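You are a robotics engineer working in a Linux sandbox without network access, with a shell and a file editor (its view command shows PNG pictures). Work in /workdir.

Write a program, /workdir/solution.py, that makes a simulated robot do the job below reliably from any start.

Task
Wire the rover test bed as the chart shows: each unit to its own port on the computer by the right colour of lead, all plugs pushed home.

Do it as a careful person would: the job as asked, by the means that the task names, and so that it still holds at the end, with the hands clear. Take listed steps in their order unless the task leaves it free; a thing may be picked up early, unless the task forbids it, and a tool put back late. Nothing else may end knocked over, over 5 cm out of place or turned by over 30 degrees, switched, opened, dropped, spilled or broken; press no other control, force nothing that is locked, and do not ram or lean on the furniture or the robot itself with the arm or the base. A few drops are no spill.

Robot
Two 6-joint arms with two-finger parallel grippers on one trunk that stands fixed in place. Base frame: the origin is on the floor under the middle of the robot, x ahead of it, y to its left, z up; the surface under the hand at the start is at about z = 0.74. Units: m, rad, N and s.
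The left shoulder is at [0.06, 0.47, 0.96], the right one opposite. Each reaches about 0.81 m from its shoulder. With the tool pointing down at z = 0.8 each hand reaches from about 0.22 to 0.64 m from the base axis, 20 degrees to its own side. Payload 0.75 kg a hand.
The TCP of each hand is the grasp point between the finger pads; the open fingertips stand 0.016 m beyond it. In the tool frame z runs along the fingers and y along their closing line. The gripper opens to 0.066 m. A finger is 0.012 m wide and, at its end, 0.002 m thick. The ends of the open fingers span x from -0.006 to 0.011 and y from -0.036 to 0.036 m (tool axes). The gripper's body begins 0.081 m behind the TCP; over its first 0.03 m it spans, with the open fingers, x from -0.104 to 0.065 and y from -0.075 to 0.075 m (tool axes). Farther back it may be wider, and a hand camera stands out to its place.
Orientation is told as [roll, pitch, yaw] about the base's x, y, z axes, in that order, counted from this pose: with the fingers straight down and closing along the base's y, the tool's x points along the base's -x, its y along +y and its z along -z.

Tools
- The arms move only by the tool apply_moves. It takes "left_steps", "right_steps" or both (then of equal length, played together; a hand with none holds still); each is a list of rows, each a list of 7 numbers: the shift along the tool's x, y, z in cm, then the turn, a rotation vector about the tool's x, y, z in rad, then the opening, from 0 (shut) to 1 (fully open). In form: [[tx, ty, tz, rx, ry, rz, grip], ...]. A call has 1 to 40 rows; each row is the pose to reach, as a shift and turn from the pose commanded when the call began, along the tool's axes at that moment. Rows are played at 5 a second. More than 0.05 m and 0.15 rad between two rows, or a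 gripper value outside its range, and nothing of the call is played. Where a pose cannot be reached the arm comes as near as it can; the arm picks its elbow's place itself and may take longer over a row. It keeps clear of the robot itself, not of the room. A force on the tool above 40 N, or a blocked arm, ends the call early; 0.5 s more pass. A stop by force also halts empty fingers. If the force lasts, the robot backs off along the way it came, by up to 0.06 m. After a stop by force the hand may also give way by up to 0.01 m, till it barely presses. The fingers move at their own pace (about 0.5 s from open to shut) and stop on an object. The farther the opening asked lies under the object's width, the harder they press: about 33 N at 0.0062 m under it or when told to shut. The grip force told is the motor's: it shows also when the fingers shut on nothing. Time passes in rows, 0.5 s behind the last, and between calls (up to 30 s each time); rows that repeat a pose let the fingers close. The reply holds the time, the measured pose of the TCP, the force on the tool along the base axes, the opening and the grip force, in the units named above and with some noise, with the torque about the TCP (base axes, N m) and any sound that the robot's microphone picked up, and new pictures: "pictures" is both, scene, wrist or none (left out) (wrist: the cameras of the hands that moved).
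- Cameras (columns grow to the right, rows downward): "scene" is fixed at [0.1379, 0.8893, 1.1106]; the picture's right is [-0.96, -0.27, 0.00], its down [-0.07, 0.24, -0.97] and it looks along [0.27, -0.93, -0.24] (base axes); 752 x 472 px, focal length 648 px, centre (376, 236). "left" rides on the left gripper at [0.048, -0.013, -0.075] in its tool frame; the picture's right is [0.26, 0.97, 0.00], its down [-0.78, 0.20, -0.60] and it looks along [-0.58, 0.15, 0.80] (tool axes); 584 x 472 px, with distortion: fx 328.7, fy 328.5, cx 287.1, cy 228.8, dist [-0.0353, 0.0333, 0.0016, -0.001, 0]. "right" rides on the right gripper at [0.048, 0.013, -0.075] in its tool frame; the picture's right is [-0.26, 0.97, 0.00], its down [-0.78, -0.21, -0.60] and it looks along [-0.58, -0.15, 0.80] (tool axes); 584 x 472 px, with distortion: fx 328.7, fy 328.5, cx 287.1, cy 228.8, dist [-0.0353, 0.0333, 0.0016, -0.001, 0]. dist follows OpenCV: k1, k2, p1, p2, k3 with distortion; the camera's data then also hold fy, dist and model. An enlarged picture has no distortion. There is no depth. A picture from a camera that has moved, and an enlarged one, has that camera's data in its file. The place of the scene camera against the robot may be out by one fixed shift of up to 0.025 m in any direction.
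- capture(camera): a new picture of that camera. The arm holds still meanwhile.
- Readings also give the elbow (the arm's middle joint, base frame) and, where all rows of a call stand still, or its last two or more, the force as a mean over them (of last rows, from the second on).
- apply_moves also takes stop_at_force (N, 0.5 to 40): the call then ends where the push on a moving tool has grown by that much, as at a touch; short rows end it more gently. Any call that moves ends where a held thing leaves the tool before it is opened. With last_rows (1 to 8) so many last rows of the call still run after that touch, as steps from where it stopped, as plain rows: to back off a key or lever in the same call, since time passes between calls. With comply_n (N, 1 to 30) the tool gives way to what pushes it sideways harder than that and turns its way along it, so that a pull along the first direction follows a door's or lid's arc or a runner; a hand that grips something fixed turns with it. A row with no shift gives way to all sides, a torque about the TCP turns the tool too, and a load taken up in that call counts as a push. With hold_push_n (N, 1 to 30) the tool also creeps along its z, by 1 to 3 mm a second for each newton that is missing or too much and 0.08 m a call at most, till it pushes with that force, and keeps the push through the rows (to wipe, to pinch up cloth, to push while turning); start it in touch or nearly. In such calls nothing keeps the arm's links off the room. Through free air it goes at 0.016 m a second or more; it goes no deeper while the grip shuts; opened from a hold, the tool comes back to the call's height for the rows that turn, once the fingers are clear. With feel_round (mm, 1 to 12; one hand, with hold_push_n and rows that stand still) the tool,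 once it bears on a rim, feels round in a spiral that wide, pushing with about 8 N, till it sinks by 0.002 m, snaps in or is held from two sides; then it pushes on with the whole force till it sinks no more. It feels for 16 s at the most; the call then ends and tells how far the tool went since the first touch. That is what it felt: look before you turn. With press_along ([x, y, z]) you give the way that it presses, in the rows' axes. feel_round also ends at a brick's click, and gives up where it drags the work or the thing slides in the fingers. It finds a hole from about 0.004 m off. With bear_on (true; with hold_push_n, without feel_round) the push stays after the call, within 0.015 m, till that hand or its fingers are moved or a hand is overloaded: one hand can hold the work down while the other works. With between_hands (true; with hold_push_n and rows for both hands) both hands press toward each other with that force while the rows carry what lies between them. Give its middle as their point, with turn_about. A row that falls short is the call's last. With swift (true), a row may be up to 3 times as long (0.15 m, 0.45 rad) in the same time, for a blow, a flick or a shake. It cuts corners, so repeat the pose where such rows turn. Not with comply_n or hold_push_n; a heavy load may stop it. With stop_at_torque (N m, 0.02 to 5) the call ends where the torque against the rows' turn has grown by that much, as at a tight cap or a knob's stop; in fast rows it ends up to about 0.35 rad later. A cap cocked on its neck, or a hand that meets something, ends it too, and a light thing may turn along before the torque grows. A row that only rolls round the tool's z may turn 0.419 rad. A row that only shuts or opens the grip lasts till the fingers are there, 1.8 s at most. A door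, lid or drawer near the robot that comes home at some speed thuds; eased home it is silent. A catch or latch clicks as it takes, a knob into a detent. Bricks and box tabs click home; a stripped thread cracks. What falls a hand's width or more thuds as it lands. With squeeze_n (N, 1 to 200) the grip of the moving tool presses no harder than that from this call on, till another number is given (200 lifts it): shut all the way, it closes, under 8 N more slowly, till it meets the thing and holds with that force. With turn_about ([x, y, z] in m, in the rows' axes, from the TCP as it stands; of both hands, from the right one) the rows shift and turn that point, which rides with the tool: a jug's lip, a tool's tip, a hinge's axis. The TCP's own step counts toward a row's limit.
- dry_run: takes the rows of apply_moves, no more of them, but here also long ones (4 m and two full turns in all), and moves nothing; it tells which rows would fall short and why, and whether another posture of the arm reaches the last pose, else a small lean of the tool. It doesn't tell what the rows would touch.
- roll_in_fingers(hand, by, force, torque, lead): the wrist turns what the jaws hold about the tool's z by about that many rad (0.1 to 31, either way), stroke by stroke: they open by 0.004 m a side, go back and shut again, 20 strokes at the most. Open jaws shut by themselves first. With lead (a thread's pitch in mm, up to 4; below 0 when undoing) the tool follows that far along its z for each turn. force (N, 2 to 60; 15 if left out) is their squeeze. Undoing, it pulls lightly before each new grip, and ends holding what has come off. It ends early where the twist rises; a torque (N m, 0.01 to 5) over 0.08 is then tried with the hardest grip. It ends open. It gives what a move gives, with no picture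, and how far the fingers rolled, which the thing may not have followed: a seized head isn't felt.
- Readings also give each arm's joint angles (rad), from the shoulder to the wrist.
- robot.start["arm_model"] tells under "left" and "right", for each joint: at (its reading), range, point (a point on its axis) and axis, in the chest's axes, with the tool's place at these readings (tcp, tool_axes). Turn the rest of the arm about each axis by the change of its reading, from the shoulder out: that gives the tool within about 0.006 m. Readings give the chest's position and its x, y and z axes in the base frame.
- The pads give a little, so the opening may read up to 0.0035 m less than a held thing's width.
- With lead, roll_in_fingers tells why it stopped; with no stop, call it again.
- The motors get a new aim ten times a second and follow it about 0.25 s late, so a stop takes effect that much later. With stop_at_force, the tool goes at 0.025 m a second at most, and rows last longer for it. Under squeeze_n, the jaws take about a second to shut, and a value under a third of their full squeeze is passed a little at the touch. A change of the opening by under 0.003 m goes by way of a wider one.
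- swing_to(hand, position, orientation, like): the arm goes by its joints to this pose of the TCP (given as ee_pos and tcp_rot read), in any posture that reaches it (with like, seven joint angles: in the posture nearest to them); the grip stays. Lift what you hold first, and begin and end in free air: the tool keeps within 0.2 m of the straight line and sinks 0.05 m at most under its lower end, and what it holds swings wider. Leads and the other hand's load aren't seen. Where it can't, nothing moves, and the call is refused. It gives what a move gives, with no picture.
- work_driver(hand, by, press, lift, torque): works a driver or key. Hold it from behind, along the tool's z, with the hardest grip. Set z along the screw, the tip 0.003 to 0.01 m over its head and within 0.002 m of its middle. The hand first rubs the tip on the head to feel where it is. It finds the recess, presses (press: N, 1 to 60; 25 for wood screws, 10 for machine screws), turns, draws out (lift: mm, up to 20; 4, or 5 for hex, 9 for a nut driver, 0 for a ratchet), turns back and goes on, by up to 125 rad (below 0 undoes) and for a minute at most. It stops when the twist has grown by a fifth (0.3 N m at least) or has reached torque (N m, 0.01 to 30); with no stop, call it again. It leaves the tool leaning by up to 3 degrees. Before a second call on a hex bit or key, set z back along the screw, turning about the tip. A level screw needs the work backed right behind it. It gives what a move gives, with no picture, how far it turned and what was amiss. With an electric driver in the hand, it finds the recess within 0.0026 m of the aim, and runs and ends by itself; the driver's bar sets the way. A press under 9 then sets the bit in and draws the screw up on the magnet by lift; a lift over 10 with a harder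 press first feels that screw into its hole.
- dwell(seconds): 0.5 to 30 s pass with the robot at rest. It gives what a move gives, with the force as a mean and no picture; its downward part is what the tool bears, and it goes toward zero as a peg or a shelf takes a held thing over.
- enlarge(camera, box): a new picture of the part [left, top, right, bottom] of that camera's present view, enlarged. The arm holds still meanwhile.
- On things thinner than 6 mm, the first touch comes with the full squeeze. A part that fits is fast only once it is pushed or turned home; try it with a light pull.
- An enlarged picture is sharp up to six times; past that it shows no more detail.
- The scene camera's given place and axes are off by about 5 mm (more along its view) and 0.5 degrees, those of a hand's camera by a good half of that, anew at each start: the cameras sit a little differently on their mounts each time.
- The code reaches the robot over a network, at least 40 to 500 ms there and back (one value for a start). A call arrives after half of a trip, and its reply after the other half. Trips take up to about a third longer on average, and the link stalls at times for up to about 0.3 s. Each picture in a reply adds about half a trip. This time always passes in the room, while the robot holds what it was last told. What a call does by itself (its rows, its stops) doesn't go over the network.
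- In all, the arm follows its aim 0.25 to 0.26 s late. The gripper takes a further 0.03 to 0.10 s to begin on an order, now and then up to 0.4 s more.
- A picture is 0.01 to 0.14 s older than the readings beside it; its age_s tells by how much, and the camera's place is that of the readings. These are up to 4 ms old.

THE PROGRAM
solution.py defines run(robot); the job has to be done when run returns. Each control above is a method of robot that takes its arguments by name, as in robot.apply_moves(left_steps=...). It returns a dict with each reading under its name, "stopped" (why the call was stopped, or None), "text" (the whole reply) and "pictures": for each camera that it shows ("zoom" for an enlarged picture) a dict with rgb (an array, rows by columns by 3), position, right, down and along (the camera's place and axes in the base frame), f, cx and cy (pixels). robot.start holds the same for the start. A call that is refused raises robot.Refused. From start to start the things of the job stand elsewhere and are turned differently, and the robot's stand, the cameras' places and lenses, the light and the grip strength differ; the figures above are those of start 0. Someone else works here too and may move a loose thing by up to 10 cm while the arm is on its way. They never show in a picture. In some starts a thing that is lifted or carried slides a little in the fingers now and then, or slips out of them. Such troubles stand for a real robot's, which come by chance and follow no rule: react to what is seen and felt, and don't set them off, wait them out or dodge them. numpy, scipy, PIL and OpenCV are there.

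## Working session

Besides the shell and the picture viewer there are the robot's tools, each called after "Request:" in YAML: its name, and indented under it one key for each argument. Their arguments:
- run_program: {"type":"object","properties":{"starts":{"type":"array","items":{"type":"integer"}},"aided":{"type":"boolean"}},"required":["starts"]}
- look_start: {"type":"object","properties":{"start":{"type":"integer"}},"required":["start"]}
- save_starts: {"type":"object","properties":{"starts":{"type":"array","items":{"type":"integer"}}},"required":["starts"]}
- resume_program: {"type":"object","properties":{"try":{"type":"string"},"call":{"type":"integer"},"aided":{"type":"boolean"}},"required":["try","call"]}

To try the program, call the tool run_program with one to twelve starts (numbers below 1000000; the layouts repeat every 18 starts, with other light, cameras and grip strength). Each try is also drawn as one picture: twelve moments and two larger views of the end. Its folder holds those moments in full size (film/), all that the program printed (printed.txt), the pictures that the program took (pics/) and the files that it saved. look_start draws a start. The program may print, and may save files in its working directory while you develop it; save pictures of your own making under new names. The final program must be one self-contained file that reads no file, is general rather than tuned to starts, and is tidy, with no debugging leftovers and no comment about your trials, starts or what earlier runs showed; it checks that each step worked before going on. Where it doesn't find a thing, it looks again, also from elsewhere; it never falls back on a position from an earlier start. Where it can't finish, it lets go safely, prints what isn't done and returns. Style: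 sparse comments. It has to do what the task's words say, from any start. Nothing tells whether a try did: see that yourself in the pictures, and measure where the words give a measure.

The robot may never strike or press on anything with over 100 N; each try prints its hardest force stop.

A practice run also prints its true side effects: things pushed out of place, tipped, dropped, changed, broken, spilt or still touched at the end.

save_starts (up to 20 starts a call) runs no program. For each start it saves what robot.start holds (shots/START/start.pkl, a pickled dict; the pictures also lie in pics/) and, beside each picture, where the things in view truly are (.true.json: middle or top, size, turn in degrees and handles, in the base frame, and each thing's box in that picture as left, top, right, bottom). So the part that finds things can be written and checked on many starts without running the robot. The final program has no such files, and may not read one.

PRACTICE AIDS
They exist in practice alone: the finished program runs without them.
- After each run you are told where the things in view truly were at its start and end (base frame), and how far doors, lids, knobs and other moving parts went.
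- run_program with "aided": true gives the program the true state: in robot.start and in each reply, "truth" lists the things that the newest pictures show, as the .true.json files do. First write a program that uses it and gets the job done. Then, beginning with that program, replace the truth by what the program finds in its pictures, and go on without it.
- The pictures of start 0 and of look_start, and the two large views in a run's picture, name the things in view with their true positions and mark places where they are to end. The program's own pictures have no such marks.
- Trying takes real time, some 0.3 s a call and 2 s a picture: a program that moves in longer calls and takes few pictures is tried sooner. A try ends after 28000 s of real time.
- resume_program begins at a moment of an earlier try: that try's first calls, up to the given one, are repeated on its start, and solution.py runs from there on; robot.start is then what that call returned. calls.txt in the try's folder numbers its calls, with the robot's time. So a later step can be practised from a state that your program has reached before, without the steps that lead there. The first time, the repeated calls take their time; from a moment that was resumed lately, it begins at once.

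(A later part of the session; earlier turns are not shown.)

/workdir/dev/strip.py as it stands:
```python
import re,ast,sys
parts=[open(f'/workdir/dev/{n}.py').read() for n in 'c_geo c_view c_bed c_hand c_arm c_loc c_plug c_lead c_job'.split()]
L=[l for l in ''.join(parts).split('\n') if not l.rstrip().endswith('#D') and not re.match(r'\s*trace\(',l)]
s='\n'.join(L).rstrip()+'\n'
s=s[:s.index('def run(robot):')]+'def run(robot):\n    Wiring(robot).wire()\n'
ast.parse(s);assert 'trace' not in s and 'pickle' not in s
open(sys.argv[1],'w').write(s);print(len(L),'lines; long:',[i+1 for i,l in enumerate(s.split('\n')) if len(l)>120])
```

Request:
run_program:
  starts: [198,216,234,252,206,224,205,201,210,214,202,204]

```text
start 198: the program ran to its end; ended at 523 s after 328 calls; force stops 0; side effects: none; picture: runs/041_start198/film.png
truly, at the start (base frame, m): blue lead middle [0.254, -0.024, 0.746]; blue plug middle [0.343, 0.059, 0.747], turned -80.0 degrees; blue plug middle [0.367, -0.069, 0.747], turned -79.0 degrees; red lead middle [0.314, 0.267, 0.743]; red plug middle [0.426, 0.31, 0.747], turned -102.0 degrees; red plug middle [0.399, 0.183, 0.747], turned -102.0 degrees; green lead middle [0.324, -0.081, 0.743]; green plug middle [0.431, -0.028, 0.747], turned -97.0 degrees; green plug middle [0.416, -0.157, 0.747], turned -97.0 degrees; yellow lead middle [0.261, 0.072, 0.743]; yellow plug middle [0.358, 0.142, 0.747], turned -87.0 degrees; yellow plug middle [0.364, 0.012, 0.747], turned -87.0 degrees
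truly, at the end (base frame, m): blue lead middle [0.372, 0.203, 0.76]; blue plug middle [0.472, 0.26, 0.78], turned -90.0 degrees; blue plug middle [0.472, 0.149, 0.78], turned -90.0 degrees; red lead middle [0.397, 0.239, 0.768]; red plug middle [0.471, 0.375, 0.78], turned -90.0 degrees; red plug middle [0.471, 0.103, 0.78], turned -90.0 degrees; green lead middle [0.398, -0.079, 0.766]; green plug middle [0.47, 0.057, 0.78], turned -89.0 degrees; green plug middle [0.47, -0.215, 0.78], turned -90.0 degrees; yellow lead middle [0.372, -0.045, 0.761]; yellow plug middle [0.471, 0.011, 0.78], turned -90.0 degrees; yellow plug middle [0.471, -0.1, 0.781], turned -90.0 degrees
A step did not work: the blue plug is not seen well.
All eight plugs are home.
8 plugged 755 s real 79 cpu

start 216: the program ran to its end; ended at 402 s after 300 calls; force stops 0; side effects: none; picture: runs/041_start216/film.png
truly, at the start (base frame, m): blue lead middle [0.254, -0.024, 0.746]; blue plug middle [0.343, 0.059, 0.747], turned -80.0 degrees; blue plug middle [0.367, -0.069, 0.747], turned -79.0 degrees; red lead middle [0.314, 0.266, 0.743]; red plug middle [0.426, 0.31, 0.747], turned -102.0 degrees; red plug middle [0.399, 0.182, 0.747], turned -102.0 degrees; green lead middle [0.324, -0.081, 0.743]; green plug middle [0.431, -0.028, 0.747], turned -97.0 degrees; green plug middle [0.415, -0.157, 0.747], turned -97.0 degrees; yellow lead middle [0.261, 0.072, 0.743]; yellow plug middle [0.358, 0.142, 0.747], turned -87.0 degrees; yellow plug middle [0.364, 0.012, 0.747], turned -87.0 degrees; wiring chart middle [0.734, 0.111, 0.873], turned -93.0 degrees
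truly, at the end (base frame, m): blue lead middle [0.372, 0.203, 0.76]; blue plug middle [0.472, 0.26, 0.78], turned -90.0 degrees; blue plug middle [0.472, 0.149, 0.78], turned -90.0 degrees; red lead middle [0.398, 0.239, 0.769]; red plug middle [0.471, 0.375, 0.78], turned -90.0 degrees; red plug middle [0.471, 0.103, 0.78], turned -90.0 degrees; green lead middle [0.399, -0.079, 0.766]; green plug middle [0.47, 0.057, 0.78], turned -90.0 degrees; green plug middle [0.47, -0.215, 0.78], turned -91.0 degrees; yellow lead middle [0.372, -0.045, 0.76]; yellow plug middle [0.471, 0.011, 0.78], turned -90.0 degrees; yellow plug middle [0.471, -0.1, 0.78], turned -90.0 degrees
All eight plugs are home.
8 plugged 609 s real 64 cpu

start 234: the program ran to its end; ended at 409 s after 312 calls; force stops 0; side effects: none; picture: runs/041_start234/film.png
truly, at the start (base frame, m): blue lead middle [0.254, -0.024, 0.746]; blue plug middle [0.343, 0.059, 0.747], turned -80.0 degrees; blue plug middle [0.367, -0.069, 0.747], turned -79.0 degrees; red lead middle [0.314, 0.267, 0.743]; red plug middle [0.426, 0.31, 0.747], turned -102.0 degrees; red plug middle [0.399, 0.183, 0.747], turned -102.0 degrees; green lead middle [0.324, -0.081, 0.743]; green plug middle [0.431, -0.028, 0.747], turned -97.0 degrees; green plug middle [0.416, -0.157, 0.747], turned -97.0 degrees; yellow lead middle [0.261, 0.072, 0.743]; yellow plug middle [0.358, 0.142, 0.747], turned -87.0 degrees; yellow plug middle [0.364, 0.012, 0.747], turned -87.0 degrees
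truly, at the end (base frame, m): blue lead middle [0.372, 0.203, 0.76]; blue plug middle [0.472, 0.26, 0.78], turned -90.0 degrees; blue plug middle [0.472, 0.149, 0.78], turned -90.0 degrees; red lead middle [0.397, 0.239, 0.768]; red plug middle [0.471, 0.375, 0.78], turned -89.0 degrees; red plug middle [0.471, 0.103, 0.78], turned -90.0 degrees; green lead middle [0.399, -0.079, 0.766]; green plug middle [0.47, 0.057, 0.78], turned -90.0 degrees; green plug middle [0.471, -0.215, 0.78], turned -90.0 degrees; yellow lead middle [0.372, -0.045, 0.761]; yellow plug middle [0.471, 0.011, 0.78], turned -90.0 degrees; yellow plug middle [0.471, -0.1, 0.78], turned -90.0 degrees
All eight plugs are home.
8 plugged 635 s real 64 cpu

start 252: the program ran to its end; ended at 420 s after 320 calls; force stops 0; side effects: none; picture: runs/041_start252/film.png
truly, at the start (base frame, m): blue lead middle [0.254, -0.024, 0.746]; blue plug middle [0.343, 0.059, 0.747], turned -80.0 degrees; blue plug middle [0.367, -0.069, 0.747], turned -79.0 degrees; red lead middle [0.314, 0.266, 0.743]; red plug middle [0.426, 0.31, 0.747], turned -102.0 degrees; red plug middle [0.399, 0.182, 0.747], turned -102.0 degrees; green lead middle [0.324, -0.081, 0.743]; green plug middle [0.431, -0.028, 0.747], turned -97.0 degrees; green plug middle [0.415, -0.157, 0.747], turned -97.0 degrees; yellow lead middle [0.261, 0.072, 0.743]; yellow plug middle [0.358, 0.142, 0.747], turned -87.0 degrees; yellow plug middle [0.364, 0.012, 0.747], turned -87.0 degrees; wiring chart middle [0.734, 0.111, 0.873], turned -93.0 degrees
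truly, at the end (base frame, m): blue lead middle [0.372, 0.203, 0.761]; blue plug middle [0.472, 0.26, 0.78], turned -90.0 degrees; blue plug middle [0.472, 0.149, 0.78], turned -90.0 degrees; red lead middle [0.398, 0.238, 0.768]; red plug middle [0.471, 0.375, 0.78], turned -90.0 degrees; red plug middle [0.471, 0.103, 0.78], turned -90.0 degrees; green lead middle [0.399, -0.078, 0.766]; green plug middle [0.47, 0.057, 0.78], turned -89.0 degrees; green plug middle [0.47, -0.215, 0.78], turned -91.0 degrees; yellow lead middle [0.372, -0.045, 0.76]; yellow plug middle [0.471, 0.011, 0.78], turned -90.0 degrees; yellow plug middle [0.471, -0.1, 0.78], turned -90.0 degrees
All eight plugs are home.
8 plugged 640 s real 55 cpu

start 206: the program ran to its end; ended at 644 s after 464 calls; force stops 0; side effects: none; picture: runs/041_start206/film.png
truly, at the start (base frame, m): blue lead middle [0.372, -0.136, 0.743]; blue plug middle [0.448, -0.064, 0.747], turned -71.0 degrees; blue plug middle [0.491, -0.187, 0.747], turned -71.0 degrees; red lead middle [0.261, 0.133, 0.743]; red plug middle [0.338, 0.224, 0.747], turned -73.0 degrees; red plug middle [0.376, 0.099, 0.747], turned -74.0 degrees; green lead middle [0.317, -0.15, 0.744]; green plug middle [0.438, -0.126, 0.747], turned -114.0 degrees; green plug middle [0.384, -0.245, 0.747], turned -114.0 degrees; yellow lead middle [0.265, 0.003, 0.743]; yellow plug middle [0.379, 0.042, 0.747], turned -104.0 degrees; yellow plug middle [0.347, -0.084, 0.747], turned -104.0 degrees
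truly, at the end (base frame, m): blue lead middle [0.427, 0.125, 0.761]; blue plug middle [0.522, 0.16, 0.78], turned -90.0 degrees; blue plug middle [0.522, 0.049, 0.78], turned -90.0 degrees; red lead middle [0.448, 0.139, 0.765]; red plug middle [0.52, 0.275, 0.781], turned -89.0 degrees; red plug middle [0.521, 0.003, 0.78], turned -91.0 degrees; green lead middle [0.447, -0.181, 0.768]; green plug middle [0.52, -0.043, 0.78], turned -89.0 degrees; green plug middle [0.52, -0.314, 0.78], turned -91.0 degrees; yellow lead middle [0.422, -0.145, 0.759]; yellow plug middle [0.521, -0.089, 0.78], turned -90.0 degrees; yellow plug middle [0.521, -0.2, 0.78], turned -90.0 degrees
A step did not work: another lead lies between the fingers.
A step did not work: another lead came up with the plug.
A step did not work: another lead came up with the plug.
All eight plugs are home.
8 plugged 934 s real 90 cpu

start 224: the program ran to its end; ended at 597 s after 382 calls; force stops 0; side effects: none; picture: runs/041_start224/film.png
truly, at the start (base frame, m): blue lead middle [0.372, -0.136, 0.743]; blue plug middle [0.448, -0.064, 0.747], turned -71.0 degrees; blue plug middle [0.491, -0.187, 0.747], turned -71.0 degrees; red lead middle [0.261, 0.133, 0.743]; red plug middle [0.338, 0.224, 0.747], turned -73.0 degrees; red plug middle [0.376, 0.099, 0.747], turned -74.0 degrees; green lead middle [0.317, -0.15, 0.744]; green plug middle [0.438, -0.126, 0.747], turned -114.0 degrees; green plug middle [0.384, -0.245, 0.747], turned -114.0 degrees; yellow lead middle [0.265, 0.003, 0.743]; yellow plug middle [0.379, 0.042, 0.747], turned -104.0 degrees; yellow plug middle [0.347, -0.084, 0.747], turned -104.0 degrees
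truly, at the end (base frame, m): blue lead middle [0.427, 0.127, 0.761]; blue plug middle [0.522, 0.16, 0.78], turned -90.0 degrees; blue plug middle [0.522, 0.049, 0.78], turned -90.0 degrees; red lead middle [0.448, 0.139, 0.765]; red plug middle [0.521, 0.275, 0.78], turned -90.0 degrees; red plug middle [0.521, 0.003, 0.78], turned -90.0 degrees; green lead middle [0.449, -0.179, 0.764]; green plug middle [0.52, -0.044, 0.78], turned -89.0 degrees; green plug middle [0.52, -0.315, 0.78], turned -91.0 degrees; yellow lead middle [0.422, -0.146, 0.761]; yellow plug middle [0.521, -0.089, 0.78], turned -90.0 degrees; yellow plug middle [0.521, -0.2, 0.78], turned -90.0 degrees
A step did not work: another lead came up with the plug.
A step did not work: another lead lies between the fingers.
All eight plugs are home.
8 plugged 814 s real 83 cpu

start 205: the program ran to its end; ended at 557 s after 342 calls; force stops 0; side effects: none; picture: runs/041_start205/film.png
truly, at the start (base frame, m): blue lead middle [0.3, -0.064, 0.744]; blue plug middle [0.338, 0.06, 0.747], turned -48.0 degrees; blue plug middle [0.424, -0.069, 0.747], turned -57.0 degrees; red lead middle [0.364, 0.335, 0.743]; red plug middle [0.408, 0.446, 0.747], turned -54.0 degrees; red plug middle [0.483, 0.34, 0.747], turned -54.0 degrees; green lead middle [0.286, -0.067, 0.743]; green plug middle [0.399, -0.023, 0.747], turned -96.0 degrees; green plug middle [0.372, -0.147, 0.747], turned -101.0 degrees; yellow lead middle [0.346, 0.266, 0.744]; yellow plug middle [0.464, 0.279, 0.747], turned -117.0 degrees; yellow plug middle [0.408, 0.162, 0.747], turned -117.0 degrees
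truly, at the end (base frame, m): blue lead middle [0.422, 0.203, 0.76]; blue plug middle [0.522, 0.26, 0.78], turned -90.0 degrees; blue plug middle [0.522, 0.149, 0.78], turned -90.0 degrees; red lead middle [0.447, 0.238, 0.771]; red plug middle [0.521, 0.375, 0.78], turned -90.0 degrees; red plug middle [0.521, 0.103, 0.78], turned -90.0 degrees; green lead middle [0.448, -0.078, 0.772]; green plug middle [0.52, 0.057, 0.78], turned -90.0 degrees; green plug middle [0.52, -0.215, 0.781], turned -90.0 degrees; yellow lead middle [0.422, -0.044, 0.76]; yellow plug middle [0.521, 0.011, 0.78], turned -90.0 degrees; yellow plug middle [0.521, -0.1, 0.78], turned -90.0 degrees
A step did not work: another lead came up with the plug.
All eight plugs are home.
8 plugged 793 s real 67 cpu

start 201: the program ran to its end; ended at 663 s after 383 calls; force stops 0; side effects: none; picture: runs/041_start201/film.png
truly, at the start (base frame, m): blue lead middle [0.357, 0.023, 0.743]; blue plug middle [0.455, 0.093, 0.747], turned -87.0 degrees; blue plug middle [0.462, -0.037, 0.747], turned -87.0 degrees; red lead middle [0.266, 0.374, 0.743]; red plug middle [0.344, 0.47, 0.747], turned -64.0 degrees; red plug middle [0.368, 0.365, 0.747], turned -57.0 degrees; green lead middle [0.25, -0.004, 0.742]; green plug middle [0.361, 0.04, 0.747], turned -102.0 degrees; green plug middle [0.335, -0.087, 0.747], turned -101.0 degrees; yellow lead middle [0.348, 0.252, 0.743]; yellow plug middle [0.461, 0.302, 0.747], turned -92.0 degrees; yellow plug middle [0.434, 0.179, 0.747], turned -96.0 degrees
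truly, at the end (base frame, m): blue lead middle [0.425, 0.24, 0.759]; blue plug middle [0.522, 0.31, 0.78], turned -90.0 degrees; blue plug middle [0.523, 0.199, 0.78], turned -90.0 degrees; red lead middle [0.447, 0.289, 0.77]; red plug middle [0.521, 0.425, 0.78], turned -90.0 degrees; red plug middle [0.521, 0.153, 0.78], turned -90.0 degrees; green lead middle [0.449, -0.028, 0.765]; green plug middle [0.52, 0.107, 0.781], turned -89.0 degrees; green plug middle [0.52, -0.165, 0.78], turned -91.0 degrees; yellow lead middle [0.422, 0.005, 0.761]; yellow plug middle [0.521, 0.061, 0.78], turned -90.0 degrees; yellow plug middle [0.521, -0.05, 0.78], turned -90.0 degrees
A step did not work: the green plug is not seen well.
A step did not work: the green plug is not seen well.
The blue plug is not home in CAMERA on the computer.
All eight plugs are home.
8 plugged 859 s real 82 cpu

start 210: the program ran to its end; ended at 525 s after 352 calls; force stops 0; side effects: none; picture: runs/041_start210/film.png
truly, at the start (base frame, m): blue lead middle [0.286, 0.058, 0.743]; blue plug middle [0.407, 0.052, 0.747], turned -125.0 degrees; blue plug middle [0.332, -0.054, 0.747], turned -125.0 degrees; red lead middle [0.349, 0.38, 0.743]; red plug middle [0.461, 0.422, 0.747], turned -102.0 degrees; red plug middle [0.434, 0.295, 0.747], turned -102.0 degrees; green lead middle [0.343, -0.132, 0.743]; green plug middle [0.459, -0.087, 0.747], turned -105.0 degrees; green plug middle [0.424, -0.213, 0.747], turned -105.0 degrees; yellow lead middle [0.259, 0.174, 0.744]; yellow plug middle [0.35, 0.253, 0.747], turned -80.0 degrees; yellow plug middle [0.368, 0.123, 0.747], turned -84.0 degrees
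truly, at the end (base frame, m): blue lead middle [0.373, 0.192, 0.76]; blue plug middle [0.472, 0.26, 0.78], turned -90.0 degrees; blue plug middle [0.472, 0.148, 0.78], turned -88.0 degrees; red lead middle [0.398, 0.24, 0.765]; red plug middle [0.471, 0.375, 0.78], turned -90.0 degrees; red plug middle [0.471, 0.103, 0.78], turned -91.0 degrees; green lead middle [0.398, -0.079, 0.769]; green plug middle [0.47, 0.057, 0.78], turned -90.0 degrees; green plug middle [0.471, -0.215, 0.78], turned -91.0 degrees; yellow lead middle [0.374, -0.033, 0.758]; yellow plug middle [0.47, 0.011, 0.78], turned -90.0 degrees; yellow plug middle [0.471, -0.1, 0.779], turned -90.0 degrees
A step did not work: another lead came up with the plug.
All eight plugs are home.
8 plugged 802 s real 66 cpu

start 214: the program ran to its end; ended at 740 s after 428 calls; force stops 0; side effects: none; picture: runs/041_start214/film.png
truly, at the start (base frame, m): blue lead middle [0.364, -0.125, 0.743]; blue plug middle [0.472, -0.07, 0.747], turned -95.0 degrees; blue plug middle [0.459, -0.199, 0.747], turned -95.0 degrees; red lead middle [0.237, 0.111, 0.741]; red plug middle [0.312, 0.206, 0.747], turned -73.0 degrees; red plug middle [0.354, 0.073, 0.749], turned -76.0 degrees; green lead middle [0.342, -0.343, 0.743]; green plug middle [0.433, -0.265, 0.747], turned -83.0 degrees; green plug middle [0.45, -0.394, 0.747], turned -83.0 degrees; yellow lead middle [0.303, 0.004, 0.743]; yellow plug middle [0.419, 0.036, 0.747], turned -109.0 degrees; yellow plug middle [0.377, -0.087, 0.747], turned -107.0 degrees
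truly, at the end (base frame, m): blue lead middle [0.422, 0.103, 0.76]; blue plug middle [0.522, 0.16, 0.78], turned -90.0 degrees; blue plug middle [0.522, 0.049, 0.78], turned -90.0 degrees; red lead middle [0.448, 0.139, 0.765]; red plug middle [0.52, 0.275, 0.78], turned -89.0 degrees; red plug middle [0.521, 0.003, 0.78], turned -91.0 degrees; green lead middle [0.448, -0.178, 0.77]; green plug middle [0.521, -0.043, 0.78], turned -90.0 degrees; green plug middle [0.521, -0.315, 0.78], turned -90.0 degrees; yellow lead middle [0.423, -0.141, 0.759]; yellow plug middle [0.521, -0.089, 0.78], turned -90.0 degrees; yellow plug middle [0.521, -0.2, 0.78], turned -90.0 degrees
All eight plugs are home.
8 plugged 984 s real 102 cpu

start 202: the program ran to its end; ended at 495 s after 319 calls; force stops 0; side effects: none; picture: runs/041_start202/film.png
truly, at the start (base frame, m): blue lead middle [0.381, 0.017, 0.743]; blue plug middle [0.487, 0.074, 0.747], turned -94.0 degrees; blue plug middle [0.478, -0.056, 0.747], turned -94.0 degrees; red lead middle [0.345, 0.218, 0.743]; red plug middle [0.432, 0.299, 0.747], turned -80.0 degrees; red plug middle [0.455, 0.171, 0.747], turned -80.0 degrees; green lead middle [0.284, -0.148, 0.743]; green plug middle [0.325, -0.036, 0.747], turned -53.0 degrees; green plug middle [0.403, -0.141, 0.747], turned -53.0 degrees; yellow lead middle [0.277, 0.157, 0.744]; yellow plug middle [0.377, 0.224, 0.747], turned -89.0 degrees; yellow plug middle [0.378, 0.094, 0.747], turned -89.0 degrees
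truly, at the end (base frame, m): blue lead middle [0.422, 0.204, 0.76]; blue plug middle [0.522, 0.26, 0.78], turned -90.0 degrees; blue plug middle [0.522, 0.149, 0.78], turned -90.0 degrees; red lead middle [0.447, 0.239, 0.771]; red plug middle [0.521, 0.375, 0.78], turned -90.0 degrees; red plug middle [0.521, 0.103, 0.78], turned -90.0 degrees; green lead middle [0.448, -0.079, 0.767]; green plug middle [0.52, 0.057, 0.78], turned -88.0 degrees; green plug middle [0.52, -0.215, 0.78], turned -91.0 degrees; yellow lead middle [0.422, -0.043, 0.761]; yellow plug middle [0.521, 0.011, 0.78], turned -90.0 degrees; yellow plug middle [0.52, -0.1, 0.78], turned -89.0 degrees
All eight plugs are home.
8 plugged 685 s real 66 cpu

start 204: the program ran to its end; ended at 375 s after 276 calls; force stops 0; side effects: none; picture: runs/041_start204/film.png
truly, at the start (base frame, m): blue lead middle [0.331, -0.073, 0.743]; blue plug middle [0.417, 0.011, 0.747], turned -79.0 degrees; blue plug middle [0.445, -0.116, 0.747], turned -78.0 degrees; red lead middle [0.343, 0.216, 0.743]; red plug middle [0.438, 0.289, 0.747], turned -85.0 degrees; red plug middle [0.448, 0.159, 0.747], turned -85.0 degrees; green lead middle [0.296, -0.231, 0.743]; green plug middle [0.408, -0.191, 0.747], turned -104.0 degrees; green plug middle [0.377, -0.317, 0.747], turned -104.0 degrees; yellow lead middle [0.279, -0.037, 0.744]; yellow plug middle [0.333, 0.063, 0.747], turned -64.0 degrees; yellow plug middle [0.4, -0.039, 0.747], turned -62.0 degrees; wiring chart middle [0.736, -0.052, 0.873], turned -80.0 degrees
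truly, at the end (base frame, m): blue lead middle [0.372, 0.154, 0.761]; blue plug middle [0.472, 0.21, 0.78], turned -90.0 degrees; blue plug middle [0.472, 0.099, 0.78], turned -90.0 degrees; red lead middle [0.397, 0.189, 0.769]; red plug middle [0.471, 0.325, 0.78], turned -90.0 degrees; red plug middle [0.471, 0.053, 0.78], turned -90.0 degrees; green lead middle [0.397, -0.129, 0.771]; green plug middle [0.47, 0.006, 0.78], turned -89.0 degrees; green plug middle [0.47, -0.265, 0.78], turned -90.0 degrees; yellow lead middle [0.372, -0.096, 0.76]; yellow plug middle [0.471, -0.039, 0.78], turned -90.0 degrees; yellow plug middle [0.471, -0.15, 0.78], turned -89.0 degrees
All eight plugs are home.
8 plugged 548 s real 50 cpu
```

```bash
cd /workdir; python3 dev/strip.py /workdir/solution.py; cp solution.py dev/old042.py; wc solution.py; awk 'length>120' solution.py | wc -l; python3 -m pyflakes solution.py 2>&1 | head; grep -n -e trace -e pickle -e 'open(' -e '#D' solution.py; sed -n 1,330p solution.py
```

```text
1874 lines; long: []
 1870 11667 94324 solution.py
0
python3.13: No module named pyflakes
"""Wires the rover test bed as its chart shows.

The hand cameras find the bed and the plugs by fitting their outlines. Each plug is picked up, lined up with its
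socket by sight and pushed till it snaps in; at the end every plug is looked at, and pushed again if it stands out.
"""
import copy
import itertools
from collections import namedtuple

import cv2
import numpy as np
from scipy.spatial import KDTree
from scipy.spatial.transform import Rotation

# Lengths are in mm, angles in rad, poses are 4x4 matrices.
DEG = np.pi / 180
EX, EY, EZ = np.eye(3)


def pose(shift=(0, 0, 0), turn=(0, 0, 0)):
    T = np.eye(4)
    turn = np.asarray(turn, float)
    T[:3, :3] = turn if turn.ndim == 2 else cv2.Rodrigues(turn)[0]
    T[:3, 3] = shift
    return T


def inverse(T):
    return pose(-T[:3, :3].T @ T[:3, 3], T[:3, :3].T)


def apply(T, points):
    return np.asarray(points, float) @ T[:3, :3].T + T[:3, 3]


def rotvec(T):
    return Rotation.from_matrix(T[:3, :3]).as_rotvec()


def offset(T):
    return np.r_[T[:3, 3], rotvec(T)]


def moved(T, by):
    return T @ pose(by[:3], by[3:6])


def unit(v):
    return v / np.maximum(np.linalg.norm(v, axis=-1, keepdims=True), 1e-9)


def wrap(angle):
    return (angle + np.pi) % (2 * np.pi) - np.pi


def heading(T):
    return np.arctan2(T[1, 0], T[0, 0])


def weights(*sigmas):
    return np.diag(1 / np.array(sigmas, float) ** 2)


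def corners(low, high):
    return np.array(list(itertools.product(*zip(low, high))), float)


def box_distance(points, low, high):
    outside = np.maximum(np.subtract(low, points), np.subtract(points, high))
    return np.linalg.norm(outside.clip(0), axis=-1) + outside.max(-1).clip(None, 0)


def excess(tone, colour):
    r, g, b = np.moveaxis(tone, -1, 0)
    if colour == "red":
        return (r - np.maximum(1.5 * g - 0.5 * b, b)).clip(0) / 0.7
    if colour == "yellow":
        return (np.minimum(r, g) - b - 0.5 * np.abs(r - g)).clip(0) / 0.5
    if colour == "green":
        return (g - np.maximum(r, 0.3 * r + 0.7 * b)).clip(0) / 0.45
    return (b - np.maximum(r, 0.3 * r + 0.7 * g)).clip(0) / 0.55


class View:
    """A picture without distortion."""

    def __init__(self, picture):
        self.f = float(picture["f"])
        self.centre = np.array([picture["cx"], picture["cy"]], float)
        rgb = np.ascontiguousarray(picture["rgb"])
        self.size = np.array(rgb.shape[1::-1])
        if picture.get("dist") is not None:
            ideal = np.array([[self.f, 0, self.centre[0]], [0, self.f, self.centre[1]], [0, 0, 1]])
            real = ideal.copy()
            real[1, 1] = picture.get("fy", self.f)
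            maps = cv2.initUndistortRectifyMap(real, np.array(picture["dist"], float), None, ideal,
                                               tuple(self.size.tolist()), cv2.CV_32FC1)
            rgb = cv2.remap(rgb, *maps, cv2.INTER_CUBIC, borderMode=cv2.BORDER_REPLICATE)
        self.rgb = cv2.GaussianBlur(rgb.astype(np.float32), (0, 0), 0.6)
        self.grey = np.log(self.rgb.mean(2) + 15)
        dots = self.rgb[::4, ::4].reshape(-1, 3) + 1
        plain = dots.min(1) * (dots.min(1) > 0.68 * dots.max(1))
        self.white = np.median(dots[plain >= np.quantile(plain, 0.75)], 0)
        self.tone = self.rgb / self.white
        self.free = np.ones_like(self.grey)

    def tint(self, colour):
        """How much of a lead's colour each pixel holds: about 1 on the lead, 0 on grey."""
        return excess(self.tone, colour) / (self.tone.max(2) + 0.06)

    def other_leads(self, colour):
        return [self.tint(other) > 0.45 for other in CHART if other != colour]

    def only(self, colour):
        """The same picture with the other leads masked out."""
        view = copy.copy(self)
        view.free = self.free * (cv2.dilate(np.any(self.other_leads(colour), 0).astype(np.uint8), np.ones((3, 3))) == 0)
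        return view

    def cutout(self, colour):
        """From -1 on a lead to 0 beside it, in step with the light, so that blur leaves its edges in place."""
        amount = excess(self.tone.clip(0) ** 2.2, colour)
        nearby = cv2.blur(cv2.dilate(amount, np.ones((21, 21))), (9, 9))
        return -amount / (nearby + 0.02)

    def project(self, points):
        return points[..., :2] / np.maximum(points[..., 2:], 5.0) * self.f + self.centre

    def rays(self, pixels):
        flat = (np.asarray(pixels, float) - self.centre) / self.f
        return np.concatenate([flat, np.ones_like(flat[..., :1])], -1)

    def inside(self, pixels, margin=3):
        return ((pixels >= margin) & (pixels <= self.size - 1 - margin)).all(-1)

    def shows(self, points):
        pixels = self.project(points)
        return self.inside(pixels) & (sample(self.free, pixels) > 0.5)


def disc(size):
    return cv2.getStructuringElement(cv2.MORPH_ELLIPSE, (size, size))


def sample(image, pixels):
    flat = np.clip(pixels, -9999, 9999).reshape(-1, 2).astype(np.float32)
    grid = np.pad(flat, ((0, 1024 - len(flat) % 1024), (0, 0))).reshape(-1, 1024, 2)
    values = cv2.remap(image, grid, None, cv2.INTER_LINEAR, borderMode=cv2.BORDER_REPLICATE)
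    return values.reshape((-1,) + image.shape[2:])[:len(flat)].reshape(pixels.shape[:-1] + image.shape[2:])


# An outline has one row per edge point: place, direction of the edge, direction to its brighter side, kind.
STEP, LINE, EITHER = 0, 1, 2


def segment(a, b, bright, kind=STEP, spacing=1.5):
    a, b = np.array(a, float), np.array(b, float)
    n = max(2, int(np.linalg.norm(b - a) / spacing))
    places = a + (np.arange(n)[:, None] + 0.5) / n * (b - a)
    return np.c_[places, np.tile(np.r_[unit(b - a), bright, kind], (n, 1))]


def in_picture(view, T, outline):
    points = apply(T, outline[:, :3])
    plane = np.cross(points, outline[:, 3:6] @ T[:3, :3].T)
    side = np.sign((plane * (outline[:, 6:9] @ T[:3, :3].T)).sum(1, keepdims=True))
    return points, view.project(points), unit(plane[:, :2] * side)


def find_edges(image, pixels, normals, kinds, reach, least):
    """Distance along each normal to the best edge within reach, and that edge's weight."""
    span = int(np.ceil(np.max(reach))) + 3
    steps = np.arange(-span, span + 1)
    across = normals[:, ::-1] * [1, -1]
    grid = pixels[:, None] + steps[:, None] * normals[:, None]
    profile = np.mean([sample(image, grid + k * across[:, None]) for k in (-2, -1, 0, 1, 2)], 0)
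    slope = (profile[:, 3:-1] - profile[:, 1:-3]) * 0.6 + (profile[:, 4:] - profile[:, :-4]) * 0.3
    dip = (profile[:, 4:] + profile[:, :-4]) / 2 - profile[:, 2:-2]
    kinds = kinds[:, None]
    answer = np.where(kinds == STEP, slope, np.where(kinds == LINE, dip, np.abs(slope)))
    steps, mid = steps[3:-3], answer[:, 1:-1]
    peak = (mid >= answer[:, 2:]) & (mid > answer[:, :-2]) & (mid > least)
    near = np.exp(-(steps / np.reshape(reach, (-1, 1))) ** 2)
    best = np.argmax(peak * mid * near, 1)
    row = np.arange(len(best))
    a, b, c = (answer[row, best + k] for k in range(3))
    distance = steps[best] + np.clip(0.5 * (a - c) / np.minimum(a - 2 * b + c, -1e-9), -1, 1)
    return distance, peak[row, best] * np.clip(b / (3 * least), 0, 1)


def edge_jacobian(view, T, outline, points, normals):
    slope = np.c_[normals, -(normals * points[:, :2]).sum(1) / points[:, 2]] * view.f / points[:, 2:]
    slope = slope @ T[:3, :3]
    return np.c_[slope, np.cross(outline[:, :3], slope)]


def box_outline(eye, low, high, radius, spacing, kind=STEP):
    """The straight parts of a rounded box's silhouette, brighter side outward."""
    middle, half = np.add(low, high) / 2, np.subtract(high, low) / 2 - radius
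    rows = [np.zeros((0, 10))]
    for k, a, b, way in itertools.product(range(3), (1, -1), (1, -1), (1, -1)):
        along, u, v = np.roll(np.eye(3), -k, 0) * [[1], [a], [b]]
        core = middle + (u + v) * half
        to_eye = np.array([u, v]) @ (eye - core)
        angle = np.arctan2(to_eye[1], to_eye[0]) + way * np.arccos(radius / max(radius, np.linalg.norm(to_eye)))
        if min(np.cos(angle), np.sin(angle)) >= 0:
            out = u * np.cos(angle) + v * np.sin(angle)
            rim = core + out * radius
            rows.append(segment(rim - along * half, rim + along * half, out, kind, spacing))
    return np.vstack(rows)


def through_box(starts, end, low, high):
    """Which of the straight ways from starts to end pass through the box."""
    way = end - starts
    way = np.where(np.abs(way) < 1e-9, 1e-9, way)
    a, b = (np.array(low) - starts) / way, (np.array(high) - starts) / way
    return np.minimum(a, b).max(-1).clip(0) < np.maximum(a, b).min(-1).clip(None, 1)


class Fit:
    """A model's pose in the camera frame, found by drawing its outline onto the edges of a picture."""

    def __init__(self, view, image, free, outline_from, start, prior, stiffness, reaches, least):
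        T = start
        for reach in reaches:
            outline = outline_from(inverse(T)[:3, 3])
            points, pixels, normals = in_picture(view, T, outline)
            shown = view.inside(pixels) & (points[:, 2] > 30) & (sample(free, pixels) > 0.5)
            self.pose, self.outline, self.matched = T, outline[shown], np.zeros(shown.sum(), bool)
            if shown.sum() < 8:
                break
            points, pixels, normals = points[shown], pixels[shown], normals[shown]
            distance, strength = find_edges(image, pixels, normals, self.outline[:, 9], reach, least)
            J = edge_jacobian(view, T, self.outline, points, normals)
            noise = 0.6 + 0.12 * view.f / points[:, 2]
            pull, step = stiffness @ offset(inverse(T) @ prior), np.zeros(6)
            for scale in (1, 0.6, 0.4, 0.3, 0.25, 0.25):
                w = strength / (1 + ((distance - J @ step) / (scale * reach)) ** 2) / noise ** 2
                self.information = J.T @ (w[:, None] * J)
                step = np.linalg.solve(self.information + stiffness, J.T @ (w * distance) + pull)
            self.matched = (strength > 0) & (np.abs(distance - J @ step) < 0.6 + noise)
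            self.pose = T = moved(T, step)
        self.count = int(self.matched.sum())
        self.share = self.count / max(1, len(self.matched))


def best_shift(view, image, free, outline, starts, span, blur):
    """The pose, among starts shifted across the view by up to span, whose outline lies best on edges."""
    slope = np.dstack(np.gradient(cv2.GaussianBlur(image, (0, 0), blur))[::-1]) * free[..., None]
    slope /= np.linalg.norm(slope, axis=2, keepdims=True) + 0.06 / blur
    slope[[0, -1]] = slope[:, [0, -1]] = 0
    best = -np.inf, starts[0]
    for T in starts:
        points, pixels, normals = in_picture(view, T, outline)
        use = np.flatnonzero(view.inside(pixels, -20) & (points[:, 2] > 30) & (outline[:, 9] != LINE))
        if len(use) < 8:
            continue
        use = use[::1 + len(use) // 250]
        step = blur * np.median(points[use, 2]) / view.f
        n = int(np.ceil(span / step))
        shifts = np.mgrid[-n:n + 1, -n:n + 1, :1].reshape(3, -1).T * step
        answer = (sample(slope, view.project(points[use] + shifts[:, None])) * normals[use]).sum(2)
        score = np.where(outline[use, 9] == EITHER, np.abs(answer), answer).mean(1)
        if score.max() > best[0]:
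            best = score.max(), pose(shifts[score.argmax()]) @ T
    return best[1]


# Bed frame: origin on the table under the middle of the computer's face, x into the face, y to the left, z up.
Unit = namedtuple("Unit", "y half depth top dark")
Socket = namedtuple("Socket", "colour unit label y shape")
UNITS = {"battery": Unit(295, 44, 90, 74, True), "camera": Unit(180, 44, 90, 74, False),
         "computer": Unit(0, 100, 110, 76, True), "motor": Unit(-180, 44, 90, 74, False),
         "radio": Unit(-295, 44, 90, 74, False)}
SOCKETS = [Socket("red", "battery", "BATTERY", 295, "round"), Socket("red", "computer", "POWER", 23, "round"),
           Socket("blue", "camera", "CAMERA", 180, "square"), Socket("blue", "computer", "CAMERA", 69, "square"),
           Socket("yellow", "computer", "DRIVE", -69, "round"), Socket("yellow", "motor", "MOTOR", -180, "round"),
           Socket("green", "computer", "RADIO", -23, "flat"), Socket("green", "radio", "RADIO", -295, "flat")]
CHART = {left.colour: (left, right) for left, right in zip(SOCKETS[::2], SOCKETS[1::2])}
TABLE, SOCKET_Z = 740.0, 40.0
PLATE = (0, -364, 0), (125, 364, 10)
CASES = [((0, box.y - box.half, 0), (box.depth, box.y + box.half, box.top)) for box in UNITS.values()]
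FITTINGS = [((28, -62, 70), (112, 62, 88)),  # heat sink
            ((47, 172, 70), (63, 188, 130)), ((28, 143, 126), (80, 217, 166)),  # camera mast and head
            ((30, -205, 70), (80, -155, 138)),  # motor
            ((63, -324, 70), (77, -310, 195))]  # aerial
SURROUNDINGS = [((175, -260, 0), (400, 260, 280)), ((-900, -900, -50), (900, 900, 0))]  # chart and table


def rectangle(middle, half_y, half_z, corner, bright, kind, spacing):
    rows = []
    for across, along, a, b in ((EY, EZ, half_y, half_z - corner), (EZ, EY, half_z, half_y - corner)):
        for side in (1, -1):
            edge = middle + across * side * a
            rows.append(segment(edge - along * b, edge + along * b, across * side * bright, kind, spacing))
    return np.vstack(rows)


def socket_outline(socket, spacing):
    middle = np.array([0, socket.y, SOCKET_Z])
    bezel = rectangle(middle, 13.85, 10.85, 1.8, -1, STEP if UNITS[socket.unit].dark else LINE, spacing)
    if socket.shape != "round":
        half = (6.5, 4.5) if socket.shape == "square" else (6.6, 2.8)
        return np.vstack([bezel, rectangle(middle - 0.3 * EX, *half, 0.5, 1, STEP, spacing)])
    angle = np.linspace(0, 2 * np.pi, int(24 / spacing), endpoint=False)
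    out = np.c_[0 * angle, np.cos(angle), np.sin(angle)]
    return np.vstack([bezel, np.c_[middle - 0.3 * EX + 3.2 * out, np.cross(out, EX), out, 0 * angle + STEP]])


def bed_outline(eye, spacing):
    rows = [socket_outline(socket, spacing) for socket in SOCKETS]
    for box in UNITS.values():
        low, high = (0, box.y - box.half, 8), (box.depth, box.y + box.half, box.top)
        rim = box_outline(eye, low, high, 3.2, 3 * spacing, STEP if box.dark else EITHER)
        foot = segment((0, low[1] + 4, 9.2), (0, high[1] - 4, 9.2), -EZ, STEP, 3 * spacing)
        rows += [rim[rim[:, 2] > 13], foot]
    outline = np.vstack(rows)
    boxes = FITTINGS + [(np.add(low, 2), np.subtract(high, 2)) for low, high in CASES]
    hidden = np.any([through_box(outline[:, :3], eye, *box) for box in boxes], 0)
    return outline[~hidden]


def guess_bed(view, camera):
    """Rough poses of the bed in the base frame, from its pattern of dark, light and yellow units."""
    dark = np.clip((0.72 - view.tone.max(2)) / 0.25, 0, 1)
    yellow = np.clip(1.5 * view.tint("yellow"), 0, 1)
    looks = np.dstack([2 * dark - 1, 0.3 - 1.3 * np.maximum(dark, yellow), 3 * yellow - 1]) * view.free[..., None]
    looks = cv2.GaussianBlur(looks, (0, 0), 3)
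    looks[[0, -1]] = looks[:, [0, -1]] = 0
```

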